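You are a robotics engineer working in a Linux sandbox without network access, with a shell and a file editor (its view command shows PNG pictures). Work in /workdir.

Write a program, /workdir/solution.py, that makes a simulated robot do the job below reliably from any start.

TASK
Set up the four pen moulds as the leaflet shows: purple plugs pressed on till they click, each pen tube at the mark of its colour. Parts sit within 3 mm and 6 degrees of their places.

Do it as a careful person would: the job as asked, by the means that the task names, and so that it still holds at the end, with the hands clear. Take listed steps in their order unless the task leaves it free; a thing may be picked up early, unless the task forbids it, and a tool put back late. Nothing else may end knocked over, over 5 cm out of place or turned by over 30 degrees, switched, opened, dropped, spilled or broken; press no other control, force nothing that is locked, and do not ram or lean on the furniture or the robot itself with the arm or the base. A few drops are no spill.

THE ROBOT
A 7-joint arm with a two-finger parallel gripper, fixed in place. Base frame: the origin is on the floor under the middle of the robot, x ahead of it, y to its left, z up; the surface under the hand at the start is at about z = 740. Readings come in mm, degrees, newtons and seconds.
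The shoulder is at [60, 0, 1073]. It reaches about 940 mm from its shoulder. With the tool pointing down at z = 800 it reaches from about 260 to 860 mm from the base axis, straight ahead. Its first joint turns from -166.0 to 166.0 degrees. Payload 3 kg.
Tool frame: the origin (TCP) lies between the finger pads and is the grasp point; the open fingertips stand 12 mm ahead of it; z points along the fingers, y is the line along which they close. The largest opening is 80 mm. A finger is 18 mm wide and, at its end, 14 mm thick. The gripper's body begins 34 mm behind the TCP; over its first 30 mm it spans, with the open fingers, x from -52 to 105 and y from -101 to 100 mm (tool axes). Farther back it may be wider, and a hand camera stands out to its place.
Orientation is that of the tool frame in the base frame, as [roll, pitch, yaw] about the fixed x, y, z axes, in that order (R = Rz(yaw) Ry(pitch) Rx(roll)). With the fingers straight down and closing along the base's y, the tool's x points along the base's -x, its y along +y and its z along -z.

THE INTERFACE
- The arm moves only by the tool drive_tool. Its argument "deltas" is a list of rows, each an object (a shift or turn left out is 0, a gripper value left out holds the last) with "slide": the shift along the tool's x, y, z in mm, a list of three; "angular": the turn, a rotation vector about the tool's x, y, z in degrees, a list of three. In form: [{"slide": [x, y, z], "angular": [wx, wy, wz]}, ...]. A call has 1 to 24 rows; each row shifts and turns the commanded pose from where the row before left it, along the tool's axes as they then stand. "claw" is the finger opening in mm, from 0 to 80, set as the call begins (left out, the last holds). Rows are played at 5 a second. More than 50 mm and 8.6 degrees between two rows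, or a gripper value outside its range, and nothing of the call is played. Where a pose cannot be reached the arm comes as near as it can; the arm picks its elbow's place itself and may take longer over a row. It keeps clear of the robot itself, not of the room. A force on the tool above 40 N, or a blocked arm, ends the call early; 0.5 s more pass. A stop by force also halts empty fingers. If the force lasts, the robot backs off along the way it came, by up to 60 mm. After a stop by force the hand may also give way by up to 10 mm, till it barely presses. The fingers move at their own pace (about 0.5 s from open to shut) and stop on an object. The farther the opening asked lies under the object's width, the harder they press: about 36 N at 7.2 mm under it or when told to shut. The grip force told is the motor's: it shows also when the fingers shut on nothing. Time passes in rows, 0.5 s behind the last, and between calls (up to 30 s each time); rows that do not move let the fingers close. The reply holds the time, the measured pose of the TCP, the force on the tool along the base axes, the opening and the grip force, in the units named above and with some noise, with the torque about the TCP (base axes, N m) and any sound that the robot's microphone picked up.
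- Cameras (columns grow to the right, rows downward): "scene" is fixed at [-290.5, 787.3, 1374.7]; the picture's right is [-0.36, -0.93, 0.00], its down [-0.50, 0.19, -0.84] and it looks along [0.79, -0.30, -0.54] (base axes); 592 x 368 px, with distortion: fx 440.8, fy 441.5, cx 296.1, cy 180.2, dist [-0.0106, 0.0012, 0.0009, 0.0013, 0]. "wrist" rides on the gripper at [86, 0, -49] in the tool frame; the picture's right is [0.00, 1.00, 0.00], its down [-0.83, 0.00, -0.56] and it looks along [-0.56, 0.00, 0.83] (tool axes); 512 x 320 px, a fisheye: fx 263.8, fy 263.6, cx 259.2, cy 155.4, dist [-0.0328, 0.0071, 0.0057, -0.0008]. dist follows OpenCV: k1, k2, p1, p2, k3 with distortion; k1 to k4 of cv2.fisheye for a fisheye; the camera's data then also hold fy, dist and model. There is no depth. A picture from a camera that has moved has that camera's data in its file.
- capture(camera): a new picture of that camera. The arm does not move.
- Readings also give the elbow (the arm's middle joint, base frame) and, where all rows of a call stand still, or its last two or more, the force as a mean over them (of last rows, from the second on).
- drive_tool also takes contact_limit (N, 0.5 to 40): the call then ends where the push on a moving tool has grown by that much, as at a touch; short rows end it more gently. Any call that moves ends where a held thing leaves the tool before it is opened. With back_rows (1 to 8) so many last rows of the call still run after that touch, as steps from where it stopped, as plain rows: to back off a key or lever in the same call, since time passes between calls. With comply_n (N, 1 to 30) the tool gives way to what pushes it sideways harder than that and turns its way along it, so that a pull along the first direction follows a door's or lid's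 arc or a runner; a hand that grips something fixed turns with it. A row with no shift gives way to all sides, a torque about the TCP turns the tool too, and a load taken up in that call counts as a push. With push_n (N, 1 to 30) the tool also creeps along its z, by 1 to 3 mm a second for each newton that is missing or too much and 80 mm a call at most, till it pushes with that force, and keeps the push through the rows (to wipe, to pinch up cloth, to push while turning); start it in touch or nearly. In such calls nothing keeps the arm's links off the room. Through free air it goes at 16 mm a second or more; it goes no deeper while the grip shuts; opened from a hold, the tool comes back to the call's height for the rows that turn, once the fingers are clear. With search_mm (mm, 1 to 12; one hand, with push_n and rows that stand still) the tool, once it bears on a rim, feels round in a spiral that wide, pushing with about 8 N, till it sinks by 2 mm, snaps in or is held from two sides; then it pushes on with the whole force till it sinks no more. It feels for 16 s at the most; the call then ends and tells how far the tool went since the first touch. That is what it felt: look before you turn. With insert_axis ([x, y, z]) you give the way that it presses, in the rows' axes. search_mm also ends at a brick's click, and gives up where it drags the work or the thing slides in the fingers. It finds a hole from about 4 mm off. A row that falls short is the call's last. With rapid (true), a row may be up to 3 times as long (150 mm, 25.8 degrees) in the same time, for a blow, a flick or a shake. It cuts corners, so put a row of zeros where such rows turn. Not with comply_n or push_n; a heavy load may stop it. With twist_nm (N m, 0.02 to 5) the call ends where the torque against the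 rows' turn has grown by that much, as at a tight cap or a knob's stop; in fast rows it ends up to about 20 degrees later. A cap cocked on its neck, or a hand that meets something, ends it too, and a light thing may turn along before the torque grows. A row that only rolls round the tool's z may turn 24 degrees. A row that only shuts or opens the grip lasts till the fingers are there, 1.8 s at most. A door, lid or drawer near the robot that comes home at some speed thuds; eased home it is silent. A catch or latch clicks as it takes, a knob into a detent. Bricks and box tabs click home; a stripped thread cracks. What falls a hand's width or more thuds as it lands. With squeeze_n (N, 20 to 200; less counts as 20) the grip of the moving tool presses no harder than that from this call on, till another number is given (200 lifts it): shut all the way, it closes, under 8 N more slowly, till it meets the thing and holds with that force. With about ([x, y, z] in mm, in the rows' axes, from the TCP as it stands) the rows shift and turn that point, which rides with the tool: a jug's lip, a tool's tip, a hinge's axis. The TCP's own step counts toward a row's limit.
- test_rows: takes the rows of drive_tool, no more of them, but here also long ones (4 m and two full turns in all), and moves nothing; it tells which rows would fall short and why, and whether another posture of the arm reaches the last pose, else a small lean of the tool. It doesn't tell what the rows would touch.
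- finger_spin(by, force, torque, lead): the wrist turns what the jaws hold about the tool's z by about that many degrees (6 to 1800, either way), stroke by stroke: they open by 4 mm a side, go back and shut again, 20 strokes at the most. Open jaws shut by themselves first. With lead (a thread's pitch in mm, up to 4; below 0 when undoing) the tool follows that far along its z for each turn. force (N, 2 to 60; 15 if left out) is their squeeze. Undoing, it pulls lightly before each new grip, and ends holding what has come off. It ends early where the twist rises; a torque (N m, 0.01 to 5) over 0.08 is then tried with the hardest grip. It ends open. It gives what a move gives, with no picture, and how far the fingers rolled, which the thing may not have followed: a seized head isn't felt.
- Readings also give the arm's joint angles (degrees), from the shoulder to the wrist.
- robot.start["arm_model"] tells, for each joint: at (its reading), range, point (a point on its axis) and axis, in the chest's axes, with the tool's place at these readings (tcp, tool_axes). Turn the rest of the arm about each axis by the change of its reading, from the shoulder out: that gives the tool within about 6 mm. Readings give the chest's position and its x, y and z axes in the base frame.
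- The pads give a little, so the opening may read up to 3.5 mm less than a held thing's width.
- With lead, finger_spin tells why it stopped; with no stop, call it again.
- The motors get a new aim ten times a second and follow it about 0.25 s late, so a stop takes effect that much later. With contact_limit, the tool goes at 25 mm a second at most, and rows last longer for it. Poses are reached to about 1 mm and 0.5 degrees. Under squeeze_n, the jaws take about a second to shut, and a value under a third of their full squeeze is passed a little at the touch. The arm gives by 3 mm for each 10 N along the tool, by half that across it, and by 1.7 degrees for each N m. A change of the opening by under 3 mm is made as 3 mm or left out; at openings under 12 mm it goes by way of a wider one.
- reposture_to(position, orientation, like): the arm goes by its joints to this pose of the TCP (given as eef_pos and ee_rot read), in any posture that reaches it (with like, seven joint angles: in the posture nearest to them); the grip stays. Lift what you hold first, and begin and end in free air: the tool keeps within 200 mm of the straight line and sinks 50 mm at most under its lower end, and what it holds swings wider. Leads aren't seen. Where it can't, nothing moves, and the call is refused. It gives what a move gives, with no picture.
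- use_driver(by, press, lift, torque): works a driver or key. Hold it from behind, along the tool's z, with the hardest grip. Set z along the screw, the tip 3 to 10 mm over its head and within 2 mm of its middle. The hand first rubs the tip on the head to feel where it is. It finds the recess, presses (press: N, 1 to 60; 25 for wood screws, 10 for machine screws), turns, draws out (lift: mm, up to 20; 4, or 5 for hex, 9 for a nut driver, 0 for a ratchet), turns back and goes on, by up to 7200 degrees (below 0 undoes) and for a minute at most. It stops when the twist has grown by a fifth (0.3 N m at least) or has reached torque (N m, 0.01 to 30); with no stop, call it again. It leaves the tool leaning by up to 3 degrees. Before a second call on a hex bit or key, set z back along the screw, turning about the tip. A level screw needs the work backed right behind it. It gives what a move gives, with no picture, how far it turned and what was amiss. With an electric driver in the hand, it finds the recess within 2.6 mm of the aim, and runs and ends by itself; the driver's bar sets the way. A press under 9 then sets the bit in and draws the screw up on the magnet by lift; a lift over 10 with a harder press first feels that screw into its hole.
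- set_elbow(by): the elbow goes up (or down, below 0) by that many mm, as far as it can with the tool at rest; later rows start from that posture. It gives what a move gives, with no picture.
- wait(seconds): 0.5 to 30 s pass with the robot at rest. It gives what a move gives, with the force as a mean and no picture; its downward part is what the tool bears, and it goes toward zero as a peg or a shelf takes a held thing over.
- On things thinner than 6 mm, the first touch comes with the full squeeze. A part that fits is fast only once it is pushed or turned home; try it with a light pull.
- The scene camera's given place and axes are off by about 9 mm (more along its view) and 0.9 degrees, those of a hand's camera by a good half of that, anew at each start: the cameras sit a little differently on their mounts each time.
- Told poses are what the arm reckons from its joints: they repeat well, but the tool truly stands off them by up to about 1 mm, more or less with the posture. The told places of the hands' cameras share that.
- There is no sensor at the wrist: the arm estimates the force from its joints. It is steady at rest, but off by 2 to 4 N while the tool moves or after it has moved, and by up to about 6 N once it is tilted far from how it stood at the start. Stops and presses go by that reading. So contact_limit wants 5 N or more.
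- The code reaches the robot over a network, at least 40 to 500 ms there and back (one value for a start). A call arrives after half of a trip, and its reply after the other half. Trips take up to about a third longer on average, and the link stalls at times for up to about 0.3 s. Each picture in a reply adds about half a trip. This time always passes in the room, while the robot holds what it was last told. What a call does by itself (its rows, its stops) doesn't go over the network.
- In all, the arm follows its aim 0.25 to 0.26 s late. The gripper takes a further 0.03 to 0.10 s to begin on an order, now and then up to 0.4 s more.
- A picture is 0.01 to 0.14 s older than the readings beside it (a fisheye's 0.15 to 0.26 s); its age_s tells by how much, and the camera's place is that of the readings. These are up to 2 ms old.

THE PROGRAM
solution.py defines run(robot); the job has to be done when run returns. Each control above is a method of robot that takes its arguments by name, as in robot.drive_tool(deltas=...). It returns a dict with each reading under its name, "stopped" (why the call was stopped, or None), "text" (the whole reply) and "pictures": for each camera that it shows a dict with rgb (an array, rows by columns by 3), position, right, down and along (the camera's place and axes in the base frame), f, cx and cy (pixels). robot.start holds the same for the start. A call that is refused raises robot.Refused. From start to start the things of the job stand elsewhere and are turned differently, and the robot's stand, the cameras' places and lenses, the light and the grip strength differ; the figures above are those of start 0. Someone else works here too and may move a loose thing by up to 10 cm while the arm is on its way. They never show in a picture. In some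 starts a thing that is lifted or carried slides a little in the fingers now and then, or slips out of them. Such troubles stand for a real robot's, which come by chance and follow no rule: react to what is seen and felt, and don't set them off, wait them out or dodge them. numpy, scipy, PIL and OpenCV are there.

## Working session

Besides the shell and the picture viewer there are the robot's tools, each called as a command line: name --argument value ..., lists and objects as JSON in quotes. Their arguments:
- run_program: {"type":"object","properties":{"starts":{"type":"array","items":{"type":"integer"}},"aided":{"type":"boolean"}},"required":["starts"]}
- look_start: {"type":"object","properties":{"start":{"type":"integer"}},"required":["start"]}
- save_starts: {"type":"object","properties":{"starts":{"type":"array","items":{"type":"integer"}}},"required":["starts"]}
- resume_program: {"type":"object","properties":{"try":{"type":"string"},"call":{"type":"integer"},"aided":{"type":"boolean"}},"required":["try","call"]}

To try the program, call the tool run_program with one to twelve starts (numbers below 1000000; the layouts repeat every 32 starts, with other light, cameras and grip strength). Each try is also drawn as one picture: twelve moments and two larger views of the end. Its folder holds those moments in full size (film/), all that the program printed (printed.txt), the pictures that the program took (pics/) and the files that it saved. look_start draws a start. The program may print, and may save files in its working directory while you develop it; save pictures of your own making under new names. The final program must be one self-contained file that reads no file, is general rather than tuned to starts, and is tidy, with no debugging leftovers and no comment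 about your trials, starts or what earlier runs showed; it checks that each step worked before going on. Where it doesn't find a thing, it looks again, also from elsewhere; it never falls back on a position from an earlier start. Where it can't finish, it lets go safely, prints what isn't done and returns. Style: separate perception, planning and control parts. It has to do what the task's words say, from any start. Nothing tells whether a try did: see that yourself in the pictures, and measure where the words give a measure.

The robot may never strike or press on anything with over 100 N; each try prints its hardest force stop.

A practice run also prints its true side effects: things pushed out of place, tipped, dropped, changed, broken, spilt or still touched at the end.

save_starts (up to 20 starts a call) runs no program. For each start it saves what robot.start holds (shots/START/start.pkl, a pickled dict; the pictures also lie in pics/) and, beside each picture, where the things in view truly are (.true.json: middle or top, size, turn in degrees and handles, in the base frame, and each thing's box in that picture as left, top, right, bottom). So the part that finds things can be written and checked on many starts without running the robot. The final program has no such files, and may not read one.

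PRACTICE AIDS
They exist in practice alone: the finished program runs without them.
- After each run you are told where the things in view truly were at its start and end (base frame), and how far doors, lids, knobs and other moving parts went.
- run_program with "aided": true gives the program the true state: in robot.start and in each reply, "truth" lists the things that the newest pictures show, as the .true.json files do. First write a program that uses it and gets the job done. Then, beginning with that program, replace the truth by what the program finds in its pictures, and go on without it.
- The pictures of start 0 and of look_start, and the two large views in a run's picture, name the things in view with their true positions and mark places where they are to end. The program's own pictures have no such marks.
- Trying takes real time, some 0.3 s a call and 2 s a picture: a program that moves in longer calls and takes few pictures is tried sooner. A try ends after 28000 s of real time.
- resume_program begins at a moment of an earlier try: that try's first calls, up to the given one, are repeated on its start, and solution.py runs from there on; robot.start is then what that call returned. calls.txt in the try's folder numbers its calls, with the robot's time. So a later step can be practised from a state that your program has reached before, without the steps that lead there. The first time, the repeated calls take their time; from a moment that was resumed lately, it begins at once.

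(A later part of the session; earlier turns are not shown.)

```bash
cd /workdir; cat src/d3_parts.py
```

```text
# ======================================================================================================
# Perception: the loose parts
# ======================================================================================================

@dataclass(eq=False)
class Part:
    kind: str
    pose: Pose
    colour: int = None      # a tube's colour, as the number of its station
    station: int = None     # where on the base it stands, once it does
    score: float = 0.0
    moves: int = 0          # how often it has been set down again
    seen_near: bool = False

    @property
    def shape(self):
        return SHAPES[self.kind]

    @property
    def tilt(self):
        return angle_between(self.pose.axis, UP)

    @property
    def layer(self):
        return self.colour if self.kind == "tube" else LAYER[self.kind]

    def __str__(self):
        return f"{COLOURS[self.colour]} tube" if self.kind == "tube" else self.kind


LEAST_SCORE = 0.3
LAYER = {"plug": 4, "stopper": 5, "sleeve": 6}
RESTING_TILTS = {"plug": (0, 120), "tube": (0, 90), "stopper": (0, 91, 180), "sleeve": (0, 90)}
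LEANING_TILTS = {"plug": (22, 33, 95), "tube": (75,), "stopper": (60, 120), "sleeve": (79,)}


class Scene:
    """The board with its low wooden fixtures, the base, and the parts."""

    def __init__(self, board, base, views):
        self.board, self.base, self.parts = board, base, []
        self.grid = Grid(board, -BOARD_HALF, BOARD_HALF + 1, 2.0)

        def wood(view):
            red, blue = view.chroma()
            plain = 1 - ramp(paints(view).max(2), 0.05, 0.3)
            return np.dstack([ramp(red - blue, 0.15, 0.3) * plain, plain])

        low, high = (self.grid.gather(views, wood, z)[0] for z in (2, FIXTURE_HEIGHT - 3))
        wooden = np.minimum(low[..., 0] / (low[..., 1] + 0.1), high[..., 0] / (high[..., 1] + 0.1)) > 0.5
        wooden = ndimage.binary_fill_holes(np.pad(wooden[3:-3, 3:-3], 3))
        self.blocks = ndimage.binary_opening(wooden, np.ones((12, 12)))
        self.fixtures = ndimage.binary_dilation(wooden)
        self.room = Grid(board, (-460, -800), (520, 800), 5.0)
        self.clutter = np.full(self.room.shape, -100.0)

    def map_clutter(self, views):
        """How deep each cell of the room lies in what stands behind the board, or too far past its ends."""
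        def tone(view):
            red, blue = view.chroma()
            return blue - red

        x, y = self.room.xy[..., 0], self.room.xy[..., 1]
        beyond = np.maximum(np.abs(x) - BOARD_HALF[0], np.abs(y) - BOARD_HALF[1])
        bare_tone = np.median(self.room.gather(views, tone, -BOARD_HEIGHT)[0][(beyond > 20) & (beyond < 60)])

        def bare(view):
            own = view.covered_by(view.rays(), self.base, np.r_[-BASE_HALF - 5, -BASE_HEIGHT], np.r_[BASE_HALF + 5, 9])
            for part in self.parts:
                own |= silhouette(view, part, 5)
            return (own | (np.abs(cv2.blur(tone(view), (5, 5)) - bare_tone) < 0.16)).astype(np.float32)

        share, seen = self.room.gather(views, bare, -BOARD_HEIGHT)
        foreign = ((seen < 0.03) | (share[..., 0] * (seen + 0.02) < 0.25 * seen)) & (x > BOARD_HALF[0] + 40)
        foreign = ndimage.binary_opening(np.pad(foreign, 9, "edge"), np.ones((9, 9)))[9:-9, 9:-9]
        foreign = np.maximum.accumulate(foreign, axis=0) | (np.abs(y) > BOARD_HALF[1] + ELBOW_ROOM)
        self.clutter = self.room.cell * (ndimage.distance_transform_edt(foreign)
                                         - ndimage.distance_transform_edt(~foreign))

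    @property
    def table(self):
        return self.board.p[2] - BOARD_HEIGHT

    def ground(self, points):
        """The height of what a part could rest on, under each point."""
        on_board = (np.abs(self.board.to_local(points)[..., :2]) < BOARD_HALF).all(-1)
        height = self.table + on_board * (BOARD_HEIGHT + FIXTURE_HEIGHT * self.blocks[self.grid.index(points)])
        top = self.base.p[2] - (points - self.base.p)[..., :2] @ self.base.axis[:2] / self.base.axis[2]
        local = self.base.to_local(np.concatenate([points[..., :2], top[..., None]], -1))
        return np.where((np.abs(local[..., :2]) < BASE_HALF).all(-1), top, height)

    def settled(self, shape, middles, R):
        """The middles, moved up or down till the lowest spot of parts with the axes R is on the ground."""
        feelers = shape.feelers @ R.T
        lowest = feelers[feelers[:, 2] < feelers[:, 2].min() + 1.5]
        spot = np.r_[lowest[:, :2].mean(0), lowest[:, 2].min()]
        return middles + (self.ground(middles + spot) - middles[..., 2] - spot[2])[..., None] * UP

    def over_step(self, shape, middles, R, slack=0.0):
        """How far parts, shrunk by `slack`, clear ground that is higher than their lowest spot."""
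        points = middles[..., None, :] + (shape.feelers - slack * unit(shape.feelers)) @ R.T
        ground = self.ground(points)
        raised = ground > points[..., 2].min(-1, keepdims=True) + 4
        return np.where(raised, points[..., 2] - ground, np.inf).min(-1)

    def pin(self, station):
        """The foot of a station's pin, with the base's axes."""
        return self.base.nudged(np.array([STATION_X[station], PIN_Y, 0, 0, 0, 0]))

    def seat(self, kind, station):
        """Where a part belongs at a station."""
        return self.pin(station).shifted((SEAT[kind] + SHAPES[kind].half) * self.base.axis)

    def move_base(self, base):
        for part in self.parts:
            if part.station is not None:
                part.pose = base @ self.base.inverse() @ part.pose
        self.base = base

    def loose(self):
        return [part for part in self.parts if part.station is None]

    def stack(self, station):
        return {part.kind: part for part in self.parts if part.station == station}

    def layers(self):
        """How many of the leaflet's steps are done at all four stations."""
        return min(len(self.stack(station)) for station in range(4))

    def evidence(self, view):
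        """Per pixel and layer, how much it looks like that sort of part, and whether that can be told."""
        if "evidence" not in view.cache:
            view.cache["evidence"] = self._evidence(view)
        return view.cache["evidence"]

    def _evidence(self, view):
        rays, eye = view.rays(), view.camera.p

        def hit(z):
            return eye + rays * ((self.board.p[2] + z - eye[2]) / np.minimum(rays[..., 2], -0.05))[..., None]

        marks = view.covered_by(rays, self.base, (-BASE_HALF[0], MARK_Y - MARK_HALF[1] - 2, -1),
                                (BASE_HALF[0], MARK_Y + MARK_HALF[1] + 2, 1))
        on_base = view.covered_by(rays, self.base, np.r_[-BASE_HALF - 2, -BASE_HEIGHT], np.r_[BASE_HALF + 2, 1])
        free = (view.clear > 0) & (paints(view).max(2) < 0.3) & ~on_base
        for z in (0, FIXTURE_HEIGHT / 2, FIXTURE_HEIGHT):
            free &= ~self.fixtures[self.grid.index(hit(z))]
        on_board = view.covered_by(rays, self.board, np.r_[-BOARD_HALF, -BOARD_HEIGHT], np.r_[BOARD_HALF, 0])
        spot = self.board.to_local(hit(-BOARD_HEIGHT))[..., :2]
        red, blue = view.chroma()
        light = np.log(view.rgb.mean(2) + 4)
        pale = free & ~on_board & (blue - red > -0.25) & (light > np.median(light[free]) + 0.15)
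        patches, count = ndimage.label(ndimage.binary_opening(pale, iterations=2))
        footprint = ((hit(0) - eye) ** 2).sum(2) / view.focal.prod()
        clutter = (np.r_[0, ndimage.sum(footprint, patches, np.arange(count) + 1)] > 7000)[patches]
        on_table = ~on_board & (spot > WORK_AREA[0]).all(2) & (spot < WORK_AREA[1]).all(2)
        clutter = ndimage.binary_dilation(clutter, iterations=4)
        on_table &= ~clutter
        over_table = ndimage.binary_erosion(on_table & ~on_base, iterations=2)
        on_board, on_table = (ndimage.binary_erosion(mask & free, iterations=2) for mask in (on_board, on_table))

        zoom = np.clip(280 / (eye[2] - self.table), 1, 2.2)
        lighter = light - ground_value(light, on_board, 0.08, zoom)
        greyer = ramp(blue - red - ground_value(blue - red, on_table, 0.06, zoom), 0.12, 0.3)
        paler = light - ground_value(light, on_table & (greyer < 0.1), 0.15, zoom)
        neutral = ramp(np.abs(blue - red), 0.3, 0.18)
        white = np.where(on_board, ramp(lighter, 0.55, 0.9) * neutral, on_table * greyer * ramp(paler, 0.15, 0.4))
        near = int(16 * view.focal[0] / (eye[2] - self.table + 60)) | 1
        by_white = cv2.dilate(cv2.blur(white, (3, 3)), cv2.getStructuringElement(cv2.MORPH_ELLIPSE, (near, near)))
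        stopper = np.maximum(white, 0.8 * by_white * np.where(on_board, ramp(lighter, 0.25, 0.6), on_table * greyer))
        sleeve = np.where(on_board, ramp(lighter, 0.04, 0.28) * ramp(lighter, 1.2, 0.8) * neutral,
                          on_table * greyer * ramp(paler, 0.6, 0.3))
        coloured = paints(view).copy()      # the wood's warm light dulls the green and blue tubes
        dull = np.dstack([ramp(red, 0.05, -0.15) * ramp(blue, -0.1, -0.25), ramp(blue, -0.1, 0.08) * ramp(red, 0.16, 0.08)])
        coloured[..., 2:4] = np.maximum(coloured[..., 2:4], dull * (over_table * ramp(paler, -0.15, -0.4))[..., None])
        known = np.dstack([view.clear * ~marks] * 4 + [view.clear] + [on_board | on_table | clutter] * 2)
        known = known.astype(np.float32)
        return np.dstack([coloured, stopper, sleeve]).astype(np.float32) * known, known


def ground_value(value, mask, tolerance, zoom):
    """The slowly changing value of the ground inside `mask`, unmoved by things that rise above it."""
    weight = mask.astype(np.float32)
    for sigma in (12, 7, 5, 5):
        total, share = (cv2.GaussianBlur(cv2.resize(image.astype(np.float32), None, fx=0.25, fy=0.25,
                                                    interpolation=cv2.INTER_AREA), (0, 0), sigma * zoom)
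                        for image in (weight * value, weight))
        ground = cv2.resize(total / (share + 1e-6), value.shape[::-1])
        rise = (value - ground) / tolerance
        weight = mask / (1 + np.where(rise > 0, rise, rise / 3) ** 2) ** 2
    return ground


def ridges(view, height):
    """How much each pixel lies on a thin bright line, such as a clear sleeve's rim at that height."""
    if "ridges" not in view.cache:
        width = int(np.clip(5.5 * view.focal[0] / max(view.camera.p[2] - height, 1) + 1, 5, 15)) | 1
        lines = cv2.morphologyEx(np.log(view.rgb[..., 2] + 4), cv2.MORPH_TOPHAT,
                                 cv2.getStructuringElement(cv2.MORPH_ELLIPSE, (width, width)))
        view.cache["ridges"] = ramp(lines, 0.03, 0.18)
    return view.cache["ridges"]


def silhouette(view, part, grow=1.5):
    """The pixels that a part covers."""
    mask = np.zeros(view.clear.shape, np.uint8)
    if view.camera.to_local(part.pose.p)[2] > 0:
        points = part.shape.surface(8.0)
        hull = cv2.convexHull(view.project(part.pose.to_world(points + grow * unit(points))).astype(np.int32))
        cv2.fillConvexPoly(mask, hull, 1)
    return mask > 0


class Finder:
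    """Searches a set of pictures for one sort of part; what other parts cover is left out."""

    def __init__(self, scene, views, kind, layer, others):
        self.scene, self.views, self.shape, self.kind = scene, views, SHAPES[kind], kind
        self.images = {view: np.dstack([image[..., layer] for image in scene.evidence(view)]) for view in views}
        for part in others:
            self.leave_out(part)

    def leave_out(self, part):
        for view, image in self.images.items():
            if not part.shape.clear or self.kind == "sleeve":
                image[silhouette(view, part)] = 0

    def scores(self, middles, axes):
        """For many poses, how well the evidence fills the outline and ends there: 1 is perfect."""
        shape = self.shape
        heights = np.linspace(-0.8, 0.8, 4) * shape.half
        widths = np.array([shape.radius_at(np.linspace(z - 3, z + 3, 5)).max() + 3.5 for z in heights])
        total, weight = np.zeros(len(middles)), np.zeros(len(middles))
        for view, image in self.images.items():
            trust = view.trust(middles)
            use = np.flatnonzero((trust > 0.15) & view.sees(middles))
            if not len(use):
                continue
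            middle, axis = middles[use, None], axes[use, None]
            sight = unit(middle - view.camera.p)
            across = unit(np.cross(axis, sight) + 1e-6)
            third = np.cross(across, axis)
            inside = middle + shape.probes[:, :1] * across + shape.probes[:, 1:2] * third + shape.probes[:, 2:] * axis
            beside = [middle + heights[:, None] * axis + side * widths[:, None] * across for side in (-1, 1)]
            ends = [middle + side * (shape.half * axis + (3.5 + radius * np.abs((axis * sight).sum(2, keepdims=True)))
                                     * np.cross(sight, across))
                    for side, radius in ((-1, shape.radii[0]), (1, shape.radii[-1]))]
            values = view.sample(image, view.project(np.concatenate([inside, *beside, *ends, *ends], 1)))
            if self.kind == "tube":
                values[:, :len(shape.probes)] *= self._through_wall((axis * sight).sum(2), (third * sight).sum(2))
            fill, rim = values[:, :len(shape.probes)].mean(1), values[:, len(shape.probes):].mean(1)
            total[use] += trust[use] * (fill[:, 0] - fill[:, 1] * 0.8 * rim[:, 0] / (rim[:, 1] + 0.1))
            weight[use] += trust[use] * fill[:, 1]
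        return total / (weight + 0.25 * min(len(self.views) / 4, 1))

    def _through_wall(self, along, aslant):
        """Which probes are seen through a tube's painted wall, and not through its bare end."""
        x, y, z = self.shape.probes.T
        at_end = y - (self.shape.half + z * np.sign(along)) * aslant / (np.abs(along) + 1e-6)
        return (np.hypot(x, at_end) > self.shape.radius + 1)[..., None]

    def score(self, pose):
        return float(self.scores(pose.p[None], pose.axis[None])[0])

    def guesses(self, area, count):
        """The likeliest resting poses in an area of the board's frame, apart from each other."""
        scene, shape = self.scene, self.shape
        grid = Grid(scene.board, *area, 3.0)
        levels = np.linspace(-8, 0.8 * shape.length, 7)
        seen = np.array([grid.gather(self.views, self.images.get, z)[0] for z in levels])
        seen = seen[..., 0] / (seen[..., 1] + 0.15)
        found = []
        for tilt in RESTING_TILTS[self.kind] + LEANING_TILTS[self.kind]:
            rise = abs(np.cos(np.radians(tilt))) * shape.length + np.sin(np.radians(tilt)) * 1.6 * shape.radius
            likely = ndimage.gaussian_filter(seen[levels < max(rise - 6, 3)].mean(0), 0.45 * shape.radius / grid.cell)
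            peaks = ndimage.maximum_filter(likely, int(shape.length / grid.cell))
            rank = np.where((likely > 0.1) & (likely > 0.6 * peaks), likely / (peaks + 0.3), 0).ravel()
            headings = np.arange(0, 180 if tilt == 90 else 360, 15.0) if 0 < tilt < 180 else [0]
            cells = np.argsort(-rank)[:min(np.count_nonzero(rank), 2400 * count // len(headings))]
            spots = grid.points().reshape(-1, 3)[cells]
            for heading in headings:
                R = turn(heading * UP) @ turn([0, tilt, 0])
                middles = scene.settled(shape, spots, R)
                middles = middles[scene.over_step(shape, middles, R, 2.5) > -3]
                if tilt in LEANING_TILTS[self.kind]:
                    middles = middles[scene.over_step(shape, middles, R) < 4]
                axes = np.tile(R[:, 2], (len(middles), 1))
                prior = 1.1 if tilt == 0 else 1.0 if tilt in RESTING_TILTS[self.kind] else 0.9
                found.append((prior * self.scores(middles, axes), middles, axes))
        scores, middles, axes = (np.concatenate(column) for column in zip(*found))
        best, crowd, twins = [], np.zeros(len(scores)), np.zeros(len(scores))
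        while len(best) < 4 * count and len(scores) and scores.max() > 0.12:
            top = scores.argmax()
            best.append(Pose(middles[top], frame_along(axes[top])))
            apart, alike = np.linalg.norm(middles - middles[top], axis=1), axes @ axes[top]
            crowd += apart < 0.6 * shape.length
            twins += (apart < 0.6 * shape.length) & (np.abs(axes[:, 2] - axes[top, 2]) < 0.01)
            same = (apart < 1.2 * shape.radius) & ((np.abs(alike) if shape.bore else alike) > 0.9)
            scores[same | (crowd >= 4) | (twins >= 2)] = 0
        return best

    def refine(self, pose, slack=3.0):
        """Fit a pose on the edges, and lay it flat or upright where it nearly is. Gives it with its score."""
        shape = self.shape
        views = [view for view in self.views if view.trust(pose.p) > 0.3 and view.sees(pose.p)]
        views = sorted(views, key=lambda view: -view.trust(pose.p))[:7]
        if not views:
            return pose, 0.0
        reaches = tuple(r * max(views[0].scale_at(pose.p), 1) ** 0.7 for r in (slack + 1, 3, 2, 1.5))
        pose, fit = fit_part(shape, pose, views, (slack,) * 3 + (2 * slack,) * 2, reaches)
        sight = unit(sum(view.trust(pose.p) * unit(pose.p - view.camera.p) for view in views))
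        tilt, belief = angle_between(pose.axis, UP), 0.6
        if abs(self.scene.over_step(shape, pose.p, pose.R)) < 4:
            belief = 0.85
        for resting in RESTING_TILTS[self.kind]:
            if abs(tilt - resting) < 130 / shape.length + 1.5:
                R = turn(np.degrees(np.arctan2(pose.axis[1], pose.axis[0])) * UP) @ turn([0, resting, 0])
                middle = self.scene.settled(shape, pose.p, R)
                if -12 < pose.p[2] - middle[2] < 3.5:
                    middle = pose.p + sight * (middle[2] - pose.p[2]) / min(sight[2], -0.5)
                    sigmas = (0.3, 2, 2, 3, 0) if 0 < resting < 180 else (2, 2, 0.3, 0, 0)
                    pose, fit = fit_part(shape, Pose(middle, R), views, sigmas, reaches[-3:])
                    belief = 0.9 if resting == 180 else 1.0
        return pose, self.score(pose) * (0.4 + fit.support) * belief


def rim_score(scene, views, pose):
    """How clearly a standing sleeve's upper rim shows, as a thin bright ring."""
    shape, total, weight = SHAPES["sleeve"], 0.0, 0.3
    top = pose.p + np.sign(pose.axis[2]) * shape.half * pose.axis
    angles = np.linspace(0, 2 * np.pi, 32, endpoint=False)
    ring = np.outer(np.cos(angles), pose.R[:, 0]) + np.outer(np.sin(angles), pose.R[:, 1])
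    rings = top + ((shape.radius + shape.bore) / 2 + np.array([0, -3.5, 3.5]))[:, None, None] * ring
    for view in views:
        share = view.trust(top) * view.sees(rings).all(0)
        on, within, around = view.sample(ridges(view, scene.board.p[2] + shape.length), view.project(rings))
        total, weight = total + (share * (on - (within + around) / 2)).mean(), weight + share.mean()
    return total / weight


class SleeveFinder(Finder):
    """A standing clear sleeve may show nothing but its upper rim."""

    def score(self, pose):
        return super().score(pose) + (rim_score(self.scene, self.views, pose) if abs(pose.axis[2]) > 0.95 else 0)

    def guesses(self, area, count):
        shape, grid = self.shape, Grid(self.scene.board, *area, 1.25)
        off = np.hypot(*np.mgrid[-16:17, -16:17]) * grid.cell - (shape.radius + shape.bore) / 2
        on, beside = np.exp(-(off / 1.2) ** 2), np.exp(-((np.abs(off) - 3.5) / 1.2) ** 2)
        top = self.scene.board.p[2] + shape.length
        lines = grid.gather(self.views, lambda view: ridges(view, top), shape.length)[0][..., 0]
        rings = cv2.filter2D(lines, -1, (on / on.sum() - beside / beside.sum()).astype(np.float32))
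        peaks = (rings == ndimage.maximum_filter(rings, 21)) & (rings > 0.08)
        middles = grid.points(shape.half)[peaks][np.argsort(-rings[peaks])[:count + 2]]
        return [Pose(p, np.eye(3)) for p in middles] + super().guesses(area, count)


def finder_for(scene, views, part, others):
    return (SleeveFinder if part.shape.clear else Finder)(scene, views, part.kind, part.layer, others)


def overlap(a, b):
    return b.shape.holds(b.pose.to_local(a.pose.to_world(a.shape.probes * (0.7, 0.7, 1))), -0.5).any()


def find_loose(scene, views, kind, colour, count, others, area=WORK_AREA):
    """Up to `count` loose parts of one sort, the surest first, that do not overlap `others`."""
    finder = finder_for(scene, views, Part(kind, None, colour), others)
    candidates = [Part(kind, pose, colour, None, score)
                  for pose, score in map(finder.refine, finder.guesses(area, count + 1))]
    found = []
    for part in sorted(candidates, key=lambda part: -part.score):
        if len(found) < count and part.score > LEAST_SCORE and not any(overlap(part, b) for b in others + found):
            found.append(part)
    return found


def find_all_loose(scene, views):
    """All parts that are not mounted yet, as far as the pictures show them."""
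    mounted, found = [part for part in scene.parts if part.station is not None], []
    for kind in ORDER:
        for colour in range(4) if kind == "tube" else [None]:
            count = (1 if kind == "tube" else 4) - sum(p.kind == kind and p.colour == colour for p in mounted)
            found += find_loose(scene, views, kind, colour, count, mounted + found) if count else []
    return found


def find_again(scene, views, part, reach=45.0):
    """A loose part's pose and score in new pictures, searched for around its last known place."""
    others = [other for other in scene.parts if other is not part]
    finder, middle = finder_for(scene, views, part, others), scene.board.to_local(part.pose.p)[:2]
    found = [finder.refine(pose) for pose in [part.pose] + finder.guesses((middle - reach, middle + reach), 2)]
    found = [(pose, score) for pose, score in found if not any(overlap(Part(part.kind, pose), b) for b in others)]
    return max(found, key=lambda item: item[1], default=(part.pose, 0.0))
```

```bash
cd /workdir; cat src/e_kin.py src/f_room.py
```

```text
# ======================================================================================================
# Planning: the arm's kinematics
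# ======================================================================================================

# Balls that cover the wrist and the forearm: their places along the sixth joint's axis and toward the elbow.
ARM_BALLS = np.array([(0, 0), (85, 0), (85, 60), (75, 130), (40, 200), (0, 260), (0, 330)], float)
ARM_RADII = np.array([58.0, 60.0, 48.0, 46.0, 60.0, 64.0, 70.0])


class Kinematics:
    """Forward and inverse kinematics for many poses at once, from the robot's own arm model."""

    ELBOW_STRAIGHT = 30.0

    def __init__(self, start):
        model = start["arm_model"]
        chest = Pose(np.array(start["chest position"], float), np.array(start["chest axes"], float).T)
        self.at = np.array(model["at"], float)
        self.points = chest.to_world(model["point"])
        self.axes = unit(np.array(model["axis"]) @ chest.R.T)
        self.tool = Pose(chest.to_world(model["tcp"]),
                         Rotation.from_euler("xyz", start["ee_rot"], degrees=True).as_matrix())
        self.low, self.high = (np.array(model["range"], float) + (5, -5)).T
        self.low[3] = max(self.low[3], self.ELBOW_STRAIGHT)

    def forward(self, q):
        """TCP positions and axes, and each joint's point and axis, for rows of joint angles."""
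        q = np.atleast_2d(q)
        R, t = np.tile(np.eye(3), (len(q), 1, 1)), np.zeros((len(q), 3))
        points, axes = [], []
        for i in range(7):
            points.append(R @ self.points[i] + t)
            axes.append(R @ self.axes[i])
            R = R @ turn((q[:, i] - self.at[i])[:, None] * self.axes[i])
            t = points[-1] - R @ self.points[i]
        return R @ self.tool.p + t, R @ self.tool.R, np.stack(points, 1), np.stack(axes, 1)

    def balls(self, q):
        """The middles of the arm's balls, for rows of joint angles."""
        _, _, pivots, axes = self.forward(q)
        return pivots[:, 5, None] + ARM_BALLS[:, :1] * axes[:, 5, None] - ARM_BALLS[:, 1:] * axes[:, 4, None]

    def solve(self, poses, seed=None, elbow_up=True):
        """Joint angles for each pose, and whether they reach it."""
        p, R = np.array([pose.p for pose in poses]), np.array([pose.R for pose in poses])
        q = self._seed(p, R) if seed is None else np.array(np.broadcast_to(seed, (len(p), 7)))
        for step in range(40):
            tcp, axes, pivots, spins = self.forward(q)
            error = np.hstack([(p - tcp) / 300, np.radians(rotvec_of(R @ axes.transpose(0, 2, 1)))])
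            J = np.concatenate([np.cross(spins, tcp[:, None] - pivots) / 300, spins], 2).transpose(0, 2, 1)
            room = np.minimum(q - self.low, self.high - q)
            ease = np.clip(room / 15, 0.05, 1)
            inverse = ease[:, :, None] * J.transpose(0, 2, 1) @ np.linalg.inv(
                (J * ease[:, None]) @ J.transpose(0, 2, 1) + 2e-3 * np.eye(6))
            wish = np.radians(np.clip(1 - room / 25, 0, 1) * np.sign((self.low + self.high) / 2 - q) * 4)
            wish[:, 2] -= 0.15 * np.radians(q[:, 2])
            wish *= elbow_up and step < 28
            move = np.degrees(wish + (inverse @ (error - (J @ wish[..., None])[..., 0])[..., None])[..., 0])
            q = np.clip(q + move / np.maximum(np.abs(move).max(1, keepdims=True) / 20, 1), self.low, self.high)
        return q, np.linalg.norm(error, axis=1) < 0.004

    def strain(self, q):
        """A cost for joints that are near the ends of their ranges."""
        return 0.5 * (np.clip(1 - np.minimum(q - self.low, self.high - q) / 20, 0, 1) ** 2).sum(1)

    def _seed(self, p, R):
        bearing = np.degrees(np.arctan2(p[:, 1], p[:, 0]))
        upright = np.array([frame_along(-r[:, 2]).T @ r[:, 0] for r in R])
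        heading = np.degrees(np.arctan2(-upright[:, 1], -upright[:, 0]))
        centre = (self.low[6] + self.high[6]) / 2
        q = np.tile([0.0, 25, 0, 110, 0, 45, 0], (len(p), 1))
        q[:, 0] = bearing
        q[:, 6] = np.clip((bearing - heading - centre + 180) % 360 - 180 + centre, self.low[6], self.high[6])
        return q


# ======================================================================================================
# Planning: room for the hand
# ======================================================================================================

def box_surface(low, high, spacing):
    sides = [np.linspace(a, b, int((b - a) / spacing) + 2) for a, b in zip(low, high)]
    points = np.array(list(itertools.product(*sides)))
    return points[(np.isclose(points, low) | np.isclose(points, high)).any(1)]


HAND_BOXES = [((-23, -105, -62), (23, 105, -32)), ((-30, -105, -107), (30, 105, -62)),      # the body
              ((-55, -47, -86), (-27, 47, -43)),                                            # the box on its back
              ((73, -17, -79), (113, 17, -39)), ((28, -16, -97), (76, 16, -62)),            # the camera
              ((-47, -47, -260), (47, 47, -107)), ((-30, -98, -165), (30, -47, -110))]      # the last link
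HAND_BODY = np.vstack([box_surface(low, high, 9.0 if high[2] > -100 else 16.0) for low, high in HAND_BOXES])
BALL = unit(box_surface((-1, -1, -1), (1, 1, 0.2), 0.6))


@functools.lru_cache(None)
def hand_points(width, opening):
    """Points on the hand, with the room that its fingers sweep between two gaps."""
    fingers = []
    for z in np.r_[np.arange(-32, 0, 4.0), np.arange(0, FINGERTIP + 1, 2.0)]:
        thick, half = np.interp(z, (-27, -10), (26, 14)), np.interp(z, (-27, -10), (11, FINGER_HALF))
        layer = box_surface((-half, width / 2, -1), (half, opening / 2 + thick, 1), 3.5 if z > -1 else 5.0)
        fingers.append(layer[layer[:, 2] == (1 if z == FINGERTIP else 0) if z > -1 else layer[:, 2] == 1])
        fingers[-1][:, 2] = z
    fingers = np.vstack(fingers)
    return np.vstack([fingers, fingers * (1, -1, 1), HAND_BODY])


def meets_hand(points):
    """Whether any of the points, in the tool's frame, touches the hand's body."""
    return any(((points > np.array(low) - 2) & (points < np.array(high) + 2)).all(1).any() for low, high in HAND_BOXES)


class Obstacles:
    """Height maps of the scene, grown by several margins. A tighter fit costs more."""

    MARGINS = ((1.2, 1.5), (3.5, 0.5), (6.0, 0.15), (12.0, 0.0))

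    def __init__(self, scene, around=None, skip=()):
        self.scene = scene
        if around is None:
            self.grid = scene.room
        else:
            middle = np.round(scene.board.to_local(around)[:2] / 1.25) * 1.25 + 0.625
            self.grid = Grid(scene.board, middle - 350, middle + 350, 1.25)
        cells = self.grid.points()
        ground = scene.ground(cells).astype(np.float32)
        things = np.where(scene.fixtures[scene.grid.index(cells)] & (ground < scene.board.p[2] + 1),
                          scene.board.p[2] + FIXTURE_HEIGHT, 0).astype(np.float32)
        solids = [(part.shape, part.pose) for part in scene.parts if part not in skip]
        solids += [(PIN, scene.pin(k).shifted(PIN.half * UP)) for k in range(4) if not scene.stack(k)]
        self.parts = spatial.cKDTree(np.vstack([scene.base.p] + [pose.to_world(shape.feelers) for shape, pose in solids]))
        for shape, pose in solids:
            points = pose.to_world(shape.surface(1.2))
            np.maximum.at(things, self.grid.index(points), points[:, 2])
        self.maps, grown = [], 0
        for margin, _ in self.MARGINS:
            cells = max(int(np.ceil(margin / self.grid.cell)) - grown, 0)
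            disc = cv2.getStructuringElement(cv2.MORPH_ELLIPSE, (2 * cells + 1,) * 2) if cells > 1 else np.ones((3, 3))
            if cells:
                ground, things, grown = cv2.dilate(ground, disc), cv2.dilate(things, disc), grown + cells
            self.maps.append(np.maximum(ground + 0.5, things + 0.7 * margin))

    def cost(self, points):
        """For each row of points, the cost of its tightest fit; infinite where it collides."""
        height, cells = points[..., 2], self.grid.index(points)
        cost = np.full(len(points), np.inf)
        for heights, (_, price) in zip(self.maps, self.MARGINS):
            cost[(height >= heights[cells]).all(1)] = price
        scene = self.scene
        cells = scene.room.index(points)
        depth, place = scene.clutter[cells] + 10, scene.room.xy[cells]
        behind = (place[..., 0] > BOARD_HALF[0]) & (np.abs(place[..., 1]) < BOARD_HALF[1] + 100)
        leans_back = behind & (height > scene.table + 15 + 3 * depth)
        return cost + np.where(((depth > 0) & ~leans_back).any(1), np.inf, 0.6 * (depth > 0).any(1))

    def hand_cost(self, poses, points):
        return np.concatenate([self.cost(np.array([pose.to_world(points) for pose in poses[i:i + 200]]))
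                               for i in range(0, len(poses), 200)])

    def arm_room(self, balls):
        """How far the arm stays from the parts, for each row of its balls."""
        return (self.parts.query(balls)[0] - ARM_RADII).min(1)

    def arm_cost(self, balls):
        """The robot may hold its elbow a little otherwise than planned, so the arm wants more room than the hand."""
        room = self.arm_room(balls)
        skin = balls[:, :, None] + (ARM_RADII[:, None, None] + 8) * BALL
        return self.cost(skin.reshape(len(balls), -1, 3)) + np.where(room > 2, np.interp(room, (2, 20, 45), (2, 0.5, 0)), np.inf)
```

```bash
cd /workdir; cat src/g_plan.py
```

```text
# ======================================================================================================
# Planning: grips, places and routes
# ======================================================================================================

TRAVEL_HEIGHT = 148.0       # of the hand's lowest point over the table: above a finished mould
GRIP_WIDTH = {"plug": 34.0, "tube": 15.0, "stopper": 15.0, "sleeve": 29.6}
GRIP_STRETCH = {"plug": (22.5, 34.0), "tube": (0, 60.0), "stopper": (0, 13.2), "sleeve": (0, 80.0)}
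GRIP_DEPTHS = {"plug": (28.2,), "tube": (5, 12, 20, 29), "stopper": (-1, 5, 8, 11), "sleeve": (4, 11, 22, 36)}


@dataclass(eq=False)
class Grip:
    """How a part sits between the fingers: `held` is its pose in the tool's frame."""
    kind: str
    held: Pose
    width: float
    cost: float = 0.0
    can_mount: bool = True

    @property
    def slant(self):
        """The angle from the fingers to the part's foot, about the line along which they close."""
        return float(np.degrees(np.arctan2(self.held.axis[0], -self.held.axis[2])))

    @property
    def least_gap(self):
        """The narrowest that the fingers shut on it: the rubber parts give a long way."""
        return self.width * (0.53 if self.kind in ("plug", "stopper") else 0.75)

    def points(self):
        return self.held.to_world(SHAPES[self.kind].surface(8.0))

    def outline(self):
        """Points on the hand and on the part, with some room for it to slide."""
        return np.vstack([hand_points(self.width, self.width + 10), self.points, self.points - 10 * self.held.axis])

    def with_part_at(self, held):
        """The same grip with the part elsewhere in the hand; the pads keep it between them and square."""
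        R = turn([0, np.degrees(np.arctan2(held.axis[0], held.axis[2])), 0])
        return Grip(self.kind, Pose(held.p * (1, 0, 1), R), self.width, self.cost, self.can_mount)

    def tool_for(self, tool, target):
        """The pose of the tool, as like `tool` as can be, that has the held part at the target."""
        return (tool @ self.held).laid_on(target) @ self.held.inverse()

    @property
    def stops_short(self):
        """How far above its seat a stopper is let go, so that the fingers stay above the tube."""
        if self.kind != "stopper":
            return 0.0
        tips = self.held.to_local([(x, 0, FINGERTIP) for x in (-FINGER_HALF, FINGER_HALF)])[:, 2]
        return max(SHAPES["stopper"].half - STOPPER_HEAD.length + 1.5 - tips.min(), 0.0)


def held_pose(shape, slant, below_top, ahead):
    """A part whose axis crosses the tool's z `ahead` of the TCP, `below_top` under the part's top."""
    R = turn([0, 180 - slant, 0])
    return Pose(ahead * UP - (shape.half - below_top) * R[:, 2], R)


@functools.lru_cache(None)
def make_grip(kind, slant, below_top, ahead):
    """The grip with its cost, or None where the pads hold too little or the part meets the hand."""
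    shape = SHAPES[kind]
    grip = Grip(kind, held_pose(shape, slant, below_top, ahead), GRIP_WIDTH[kind], can_mount=kind != "plug")
    line = grip.held.to_world(np.outer(shape.half - np.arange(*GRIP_STRETCH[kind], 0.5), UP))
    touch = 0.5 * np.count_nonzero((np.abs(line[:, 0]) < FINGER_HALF) & (line[:, 2] > PAD_BACK) & (line[:, 2] < FINGERTIP))
    if touch < 5.5 or meets_hand(grip.points):
        return None
    grip.cost = 0.03 * max(13 - touch, 0) + 0.1 * max(9 - touch, 0) + 0.05 * grip.stops_short + 0.002 * abs(below_top - 14)
    grip.can_mount &= grip.stops_short < 6.5
    return grip


# A plug is pressed on through the fingertips, which stand on its flange and hold its step.
PRESSING_GRIP = Grip("plug", held_pose(SHAPES["plug"], 0, 10.2, 0), 24.0)


@dataclass
class Reach:
    """A pose of the tool with the pose above it from which it is reached, and the joints up there."""
    pose: Pose
    above: Pose
    joints: np.ndarray
    opening: float
    cost: float


@dataclass
class Task:
    """Take `part` and mount it at `station`; with no station, set it down where it is handier."""
    part: Part
    grip: Grip
    pick: Reach
    station: int
    place: Reach

    @property
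    def cost(self):
        return self.grip.cost + self.pick.cost + self.place.cost


@dataclass
class Nudge:
    """Push `part` over the ground by `shift`, with the outside of the fingers."""
    part: Part
    start: Reach
    shift: np.ndarray
    cost: float
    station = None


class Planner:
    """Till the scene is known, it plans for an empty room."""

    def __init__(self, kinematics):
        self.kinematics, self.scene = kinematics, None
        self.failures = []      # poses of the tool at which a step went wrong

    def raised(self, pose, points, joints=None):
        """The pose, lifted if need be till all the points are at travelling height; given its joints, the wrist too."""
        table, lowest = self.scene.table if self.scene else TABLE_HEIGHT, pose.to_world(points)[:, 2].min()
        if joints is not None:
            lowest = min(lowest, (self.kinematics.balls(joints)[0, :, 2] - ARM_RADII).min())
        return pose.shifted(max(table + TRAVEL_HEIGHT - lowest, 0) * UP)

    def reaches(self, poses, grips, obstacles, extra=0.0, most=120):
        """For each pose of the tool and its grip a Reach, or None where the arm or the room forbid it."""
        leans = np.array([angle_between(pose.axis, -UP) for pose in poses])
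        costs, openings = np.full(len(poses), np.inf), np.zeros(len(poses))
        widths = np.array([grip.width for grip in grips])
        for width, (spare, price) in itertools.product(np.unique(widths), ((10, 0.0), (6, 0.35))):
            rows = np.flatnonzero((widths == width) & (costs > price))
            if len(rows):
                opening = width + (min(spare, 8) if width == PRESSING_GRIP.width else spare)
                cost = price + obstacles.hand_cost([poses[i] for i in rows], hand_points(width, opening))
                better = cost < costs[rows]
                costs[rows[better]], openings[rows[better]] = cost[better], opening
        costs += extra + 0.5 * (leans / 55) ** 2 + 0.002 * leans
        for failure in self.failures:
            costs += [0.5 * ((failure.R * pose.R).sum() > 2.8 and np.linalg.norm(failure.p - pose.p) < 20)
                      for pose in poses]
        result, order = [None] * len(poses), np.argsort(costs)[:np.isfinite(costs).sum()]
        for first in range(0, len(order), most):
            rows = order[first:first + most]
            low, low_ok = self.kinematics.solve([poses[i] for i in rows])
            above = [self.raised(poses[i], grips[i].outline, joints) for i, joints in zip(rows, low)]
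            above = [pose.shifted(max(poses[i].p[2] + 30 - pose.p[2], 0) * UP) for i, pose in zip(rows, above)]
            high, high_ok = self.kinematics.solve(above, low)
            total = costs[rows] + self.kinematics.strain(low) + obstacles.arm_cost(self.kinematics.balls(low))
            for n in np.flatnonzero(low_ok & high_ok & np.isfinite(total)):
                result[rows[n]] = Reach(poses[rows[n]], above[n], high[n], openings[rows[n]], total[n])
            if sum(reach is not None for reach in result) > most / 2:
                break
        return result

    def arm_fits(self, pose, joints, part):
        """Whether the arm, going on from its present posture, stays clear of the other parts at a pose."""
        balls = self.kinematics.balls(self.kinematics.solve([pose], joints, False)[0])
        return Obstacles(self.scene, skip=[part]).arm_room(balls)[0] > -3

    # ---- taking a part -------------------------------------------------------------------------------

    def grips(self, part):
        """Poses of the tool, with their grips, from which the fingers could close on a part."""
        shape, upright = part.shape, abs(part.pose.axis[2]) > 0.97
        spins = np.arange(0, 360, 15.0) if upright else np.add.outer((0, 180), (0, -12, 12, -24, 24)).ravel()
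        slants = (0, -15, 15, -30, 30, -45, 45) if upright else np.arange(-135, 136, 7.5)
        if upright and part.pose.axis[2] < 0 and not shape.bore:
            slants = (180, -165, 165, -150, 150, -135, 135)
        for axis, spin in itertools.product([part.pose.axis, -part.pose.axis][:1 + bool(shape.bore)], spins):
            bearing = np.degrees(np.arctan2(axis[1], axis[0])) if not upright else self.scene.board.heading
            level = frame_along(axis) @ turn((bearing + spin) * UP)
            frame = Pose(part.pose.p, level)
            if part.kind == "plug" and part.tilt < 50:
                yield frame @ PRESSING_GRIP.held.inverse(), PRESSING_GRIP
            for slant in slants:
                R = level @ turn([0, slant - 180, 0])
                if R[2, 2] > -0.45:
                    continue
                for below_top in GRIP_DEPTHS[part.kind]:
                    spot = part.pose.p + (shape.half - below_top) * axis
                    floor = (shape.feelers @ part.pose.R.T)[:, 2].min() + part.pose.p[2]
                    corner = FINGER_HALF * abs(R[2, 0]) + (GRIP_WIDTH[part.kind] / 2 + 19) * abs(R[2, 1])
                    least = FINGERTIP + (spot[2] - floor - 1.3 - corner) / R[2, 2]
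                    ahead = max(np.ceil(2 * least) / 2, 0.0 if slant == 0 else 3.0)
                    grip = make_grip(part.kind, slant, below_top, ahead) if ahead < 16 else None
                    if grip:
                        yield frame @ grip.held.inverse(), grip

    def picks(self, part, skip=(), near=None, mounting=False):
        """The best way to reach the part with each grip, the cheapest first."""
        options = [(pose, grip) for pose, grip in self.grips(part) if grip.can_mount or not mounting]
        if not options:
            return []
        poses, grips = zip(*options)
        extra = np.array([0.3 * abs(pose.R[2, 1]) * (grip is not PRESSING_GRIP) for pose, grip in options])
        if near is not None:
            extra += [0.3 * min(np.linalg.norm(rotvec_of(near.R.T @ pose.R)) / 40, 1.5) for pose in poses]
        prior = np.array([grip.cost + mounting * 0.5 * (grip.slant / 55) ** 2 for grip in grips])
        best = {}
        for grip, reach in zip(grips, self.reaches(poses, grips, Obstacles(self.scene, part.pose.p, [part, *skip]),
                                                   extra + prior)):
            if reach and (grip not in best or reach.cost < best[grip].cost):
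                best[grip] = reach
        ranked = sorted(best.items(), key=lambda item: item[1].cost)
        for grip, reach in ranked:
            reach.cost -= prior[grips.index(grip)]
        return ranked

    def with_room(self, part, pose, grip, opening):
        """The pose, lifted a little if the open hand needs that; None if there is no room for it."""
        poses = [pose.shifted(lift * UP) for lift in (0, 0.7, 1.4, 2.1)]
        free = np.isfinite(Obstacles(self.scene, pose.p, [part]).hand_cost(poses, hand_points(grip.width, opening)))
        return poses[free.argmax()] if free.any() else None

    def just_above(self, part, pose):
        """The pose, lifted till the fingertips are clear of the part's top."""
        top = part.pose.to_world(part.shape.feelers)[:, 2].max()
        tips = pose.to_world(box_corners((-FINGER_HALF, -30, 0), (FINGER_HALF, 30, FINGERTIP)))[:, 2].min()
        return pose.shifted((top + 16 - tips) * UP)

    # ---- putting it somewhere ------------------------------------------------------------------------

    def mounting(self, grip, station, obstacles):
        """The best way to hold a gripped part at its seat, or None."""
        seat = self.scene.seat(grip.kind, station).shifted(grip.stops_short * self.scene.base.axis)
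        poses = [seat.nudged(np.r_[np.zeros(5), spin]) @ grip.held.inverse() for spin in np.arange(0, 360, 15.0)]
        radial = unit(seat.p * (1, 1, 0))
        extra = np.array([0.03 * (1 - abs(pose.R[:, 1] @ self.scene.base.R[:, 1])) + 0.03 * (pose.R[:, 0] @ radial)
                          for pose in poses])
        return min(filter(None, self.reaches(poses, [grip] * len(poses), obstacles, extra)),
                   key=lambda reach: reach.cost, default=None)

    def around_station(self, station, skip):
        return Obstacles(self.scene, self.scene.pin(station).p, [*skip, *self.scene.stack(station).values()])

    def free_spots(self, part, away_from=None):
        """Places on and just before the board with room around them, the handiest first."""
        scene = self.scene
        spots = scene.board.to_world([(x, y, 0) for x in (-155, -45, 0, 45) for y in range(-360, 361, 40)])
        spots[:, 2] = scene.ground(spots)
        disc = np.array([(r * np.cos(a), r * np.sin(a), 0) for r in (15, 30, 44) for a in np.arange(0, 6.28, 0.3)])
        level = (scene.ground(spots[:, None] + disc) == spots[:, 2:]).all(1) & (spots[:, 2] < scene.board.p[2] + 1)
        pegs = scene.fixtures[scene.grid.index(spots[:, None] + disc)].any(1)
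        others = np.array([other.pose.p for other in scene.parts if other is not part] + [scene.base.p])
        room = np.linalg.norm((spots[:, None] - others)[..., :2], axis=2).min(1)
        costs = np.abs(np.linalg.norm(spots[:, :2], axis=1) - 560) / 250 + np.maximum(150 - room, 0) / 60
        costs += (0.5 if part.shape.clear and part.tilt > 45 else -0.3) * (spots[:, 2] > scene.table + 1)
        if away_from is not None:
            costs += np.maximum(260 - np.linalg.norm((spots - away_from)[:, :2], axis=1), 0) / 40
        return [spots[i] for i in np.argsort(costs) if level[i] and not pegs[i] and room[i] > 60]

    def setting_down(self, part, grip, spot, obstacles):
        """The best way to leave a gripped part at a spot: a plug as upright as can be, else top to the robot."""
        if part.kind == "plug":
            tilts = {tilt: (tilt / 40) ** 2 for tilt in range(-48, 49, 8)}
        elif part.tilt < 20 or part.shape.bore and part.tilt > 160:
            tilts = {0: 0.0}
        else:
            tilts = {sign * tilt: abs(tilt - 90) / 20 for sign in (-1, 1) for tilt in (70, 90, 110)}
        poses, extra = [], []
        for tilt, heading in itertools.product(tilts, np.arange(0, 360, 30.0)):
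            R = hand_axes(heading, tilt - grip.slant)
            if abs(tilt - grip.slant) > 70:
                continue
            points = part.shape.feelers @ (R @ grip.held.R).T
            pose = Pose(spot + (0.3 - points[:, 2].min()) * UP - R @ grip.held.p, R)
            tips = pose.to_world([(x, 0, FINGERTIP) for x in (-FINGER_HALF, FINGER_HALF)])[:, 2].min()
            poses.append(pose.shifted(max(spot[2] + 1.3 - tips, 0) * UP))
            outward = (R @ grip.held.axis) @ unit(spot * (1, 1, 0))
            extra.append(tilts[tilt] + 0.8 * (part.kind != "plug" and abs(tilt) > 45) * (1 + outward))
        reaches = self.reaches(poses, [grip] * len(poses), obstacles, np.array(extra)) if poses else []
        return min(filter(None, reaches), key=lambda reach: reach.cost, default=None)

    # ---- whole tasks ---------------------------------------------------------------------------------

    def stations_for(self, part):
        scene = self.scene
        ready = [k for k in range(4) if len(scene.stack(k)) == ORDER.index(part.kind)]
        return [k for k in ready if part.kind != "tube" or k == part.colour]

    def mount_task(self, part, skip=(), near=None, stations=None):
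        """The best way to take a part straight to its seat, or None."""
        picks = self.picks(part, skip, near, mounting=True)
        for station in (stations or self.stations_for(part)) if picks else ():
            obstacles, tasks = self.around_station(station, [part, *skip]), []
            for grip, pick in picks[:25]:
                place = self.mounting(grip, station, obstacles)
                if place:
                    tasks.append(Task(part, grip, pick, station, place))
                if len(tasks) == 4 or tasks and tasks[0].cost < 0.3:
                    break
            if tasks:
                return min(tasks, key=lambda task: task.cost)
        return None

    def move_task(self, part, near=None, away_from=None, skip=()):
        """The best way to take a part and set it down again where it is easier to take or out of the way."""
        picks = self.picks(part, skip, near)
        if part.kind == "plug" and part.tilt > 50:
            picks = sorted(picks, key=lambda item: item[1].cost + abs(item[0].slant) / 20)
        for spot in self.free_spots(part, away_from)[:4] if picks else ():
            obstacles = Obstacles(self.scene, spot, [part])
            tasks = [Task(part, grip, pick, None, self.setting_down(part, grip, spot, obstacles))
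                     for grip, pick in picks[:7]]
            tasks = [task for task in tasks if task.place]
            if tasks:
                return min(tasks, key=lambda task: task.cost)
        return None

    def nudges(self, part, heading, obstacles):
        """The best way to push a part toward a heading, for each of several lengths that there is room for."""
        way, side = turn(heading * UP).T[:2]
        body, poses, extra = part.shape.feelers @ part.pose.R.T, [], []
        for turned, lean, aside in itertools.product((0, 90, 180, 270), (0, -20, 20), (0, -4, 4)):
            R = hand_axes(heading + turned, lean)
            tips = box_corners((-FINGER_HALF, -19, PAD_BACK), (FINGER_HALF, 19, FINGERTIP)) @ R.T
            p = part.pose.p + ((body @ way).min() - (tips @ way).max() - 4) * way + aside * side
            lowest = max(self.scene.ground(p + tips).max(), part.pose.p[2] + body[:, 2].min()) + 2.5
            if lowest < part.pose.p[2] + 0.3 * part.shape.radius:
                poses.append(Pose(np.r_[p[:2], lowest - tips[:, 2].min()], R))
                extra.append(abs(aside) / 20 + abs(lean) / 100)
        grips = [Grip(part.kind, pose.inverse() @ part.pose, 0.0) for pose in poses]
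        starts = [start for grip, start in zip(grips, self.reaches(poses, grips, obstacles, np.array(extra)))
                  if start and not meets_hand(grip.points)] if poses else []
        shifts = np.outer(np.arange(5, 121, 5), way)
        core = part.pose.to_world(0.75 * part.shape.probes / (1, 1, 0.75)) + shifts[:, None]
        blocked = np.where(np.isfinite(obstacles.cost(core)), 0, np.inf)
        best = {}
        for start in sorted(starts, key=lambda start: start.cost)[:6]:
            costs = obstacles.hand_cost([start.pose.shifted(shift) for shift in shifts], hand_points(0.0, start.opening))
            for i, cost in enumerate(start.cost + np.maximum.accumulate(costs + blocked)):
                if i in (2, 4, 9, 15, 23) and cost < (best[i].cost if i in best else np.inf):
                    best[i] = Nudge(part, start, shifts[i], cost)
        return list(best.values())

    def nudging_task(self, part):
        """Push a part that the hand cannot get round to where it can, or at least away from the moulds."""
        scene, obstacles = self.scene, Obstacles(self.scene, part.pose.p, [part])
        rolls = part.shape.bore and 45 < part.tilt < 135
        first = np.degrees(np.arctan2(part.pose.axis[1], part.pose.axis[0])) if rolls else scene.base.heading
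        options = [nudge for heading in first + np.arange(0, 360, 90 if rolls else 45)
                   for nudge in self.nudges(part, heading, obstacles)]
        best = None
        for nudge in sorted(options, key=lambda nudge: nudge.cost + np.linalg.norm(nudge.shift) / 200):
            end = part.pose.shifted(nudge.shift)
            end.p = scene.settled(part.shape, end.p, end.R)
            place = scene.board.to_local(end.p)[:2]
            if best and nudge.cost > best.cost or place[0] < WORK_AREA[0][0] + 70 and nudge.shift @ scene.board.R[:, 0] < 0:
                continue
            gain = np.diff(np.abs(scene.base.to_local([part.pose.p, end.p])[:, 1] - PIN_Y))[0]
            picks = self.picks(Part(part.kind, end, part.colour), [part])
            nudge.cost += np.linalg.norm(nudge.shift) / 200 + 0.6 * (abs(end.p[2] - part.pose.p[2]) > 3)
            nudge.cost += picks[0][1].cost if picks else 6 - gain / 30
            if (picks or gain > 10) and (best is None or nudge.cost < best.cost):
                best = nudge
        return best

    def unblocking_task(self, part):
        """Set aside a loose part that stands in the way of this one."""
        others = [other for other in self.scene.loose() if other is not part]
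        wanted = self.mount_task(part, others) or self.move_task(part, skip=others)
        if wanted is None:
            return None
        for reach in (wanted.pick, wanted.place):
            hand = reach.pose.to_world(np.vstack([hand_points(wanted.grip.width, reach.opening), wanted.grip.points]))
            gaps = [np.linalg.norm(hand[:, None] - other.pose.to_world(other.shape.probes), axis=2).min()
                    for other in others]
            for gap, other in sorted(zip(gaps, others), key=lambda item: item[0]):
                task = gap < 14 and (self.move_task(other, away_from=reach.pose.p) or self.nudging_task(other))
                if task:
                    return task
        return None

    def next_task(self, parts, near=None):
        """The easiest of the parts to mount; failing that, a move that makes one of them easier.
        With `near`, grips are preferred for which the tool is turned like that."""
        best = None
        for part in sorted(parts, key=lambda part: (part.score < 0.5, 20 < part.tilt < 160, -part.pose.p[2] // 6,
                                                    np.linalg.norm(part.pose.p[:2]))):
            task = self.mount_task(part, near=near)
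            if task and (best is None or task.cost < best.cost):
                best = task
            if best and best.cost < (0.4 if best.part.tilt < 20 else 1.3):
                break
        if best and best.cost < 3.0:
            return best
        moves = (self.move_task(part, near) for part in parts if part.moves < 3)
        for task in itertools.chain(moves, map(self.unblocking_task, parts)):
            if task and (best is None or isinstance(task, Task) and task.pick.cost < 1.5):
                return task
        return best or next(filter(None, map(self.nudging_task, parts)), None)

    # ---- looking and travelling ----------------------------------------------------------------------

    def travel_cost(self):
        """A function that gives the cost of each pose, with its joints, for a hand with these points."""
        if self.scene is None:
            return lambda poses, joints, points: np.zeros(len(poses))
        obstacles = Obstacles(self.scene)
        return lambda poses, joints, points: (obstacles.hand_cost(poses, points)
                                              + obstacles.arm_cost(self.kinematics.balls(joints)))

    def viewpoints(self, poses, points):
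        """For each wished pose the nearest one, to or from the robot, that is high enough and can be reached."""
        cost_of, result = self.travel_cost(), []
        for pose in poses:
            pose = self.raised(pose, points)
            tries = [pose.shifted(-pull * unit(pose.p * (1, 1, 0))) for pull in (*range(0, 301, 25), -25, -50, -75)]
            joints, ok = self.kinematics.solve(tries)
            ok &= (self.kinematics.strain(joints) < 0.2) & (cost_of(tries, joints, points) < 0.7)
            if ok.any():
                result.append((tries[ok.argmax()], joints[ok.argmax()]))
        return result

    def route(self, start, goal, points):
        """Poses at travelling height from one set of joint angles to another, clear of the room's things."""
        cost_of, best = self.travel_cost(), None
        middle = (start + goal) / 2
        drawn_in = [np.r_[middle[0], middle[1] - pull, middle[2], min(middle[3] + pull, 150), middle[4:]]
                    for pull in (15, 30, 45)]
        for via in [middle] + drawn_in:
            count = int(np.abs(np.array([via - start, goal - via])).max() / 7) + 1
            joints = np.vstack([np.linspace(start, via, count + 1)[1:], np.linspace(via, goal, count + 1)[1:-1]])
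            poses = [self.raised(Pose(p, R), points, q) for q, p, R in zip(joints, *self.kinematics.forward(joints)[:2])]
            cost = np.minimum(cost_of(poses, self.kinematics.solve(poses, joints, False)[0], points), 10).mean()
            if best is None or cost < best[0] - 0.1:
                best = (cost, poses)
            if cost < 0.35:
                break
        return best[1]
```

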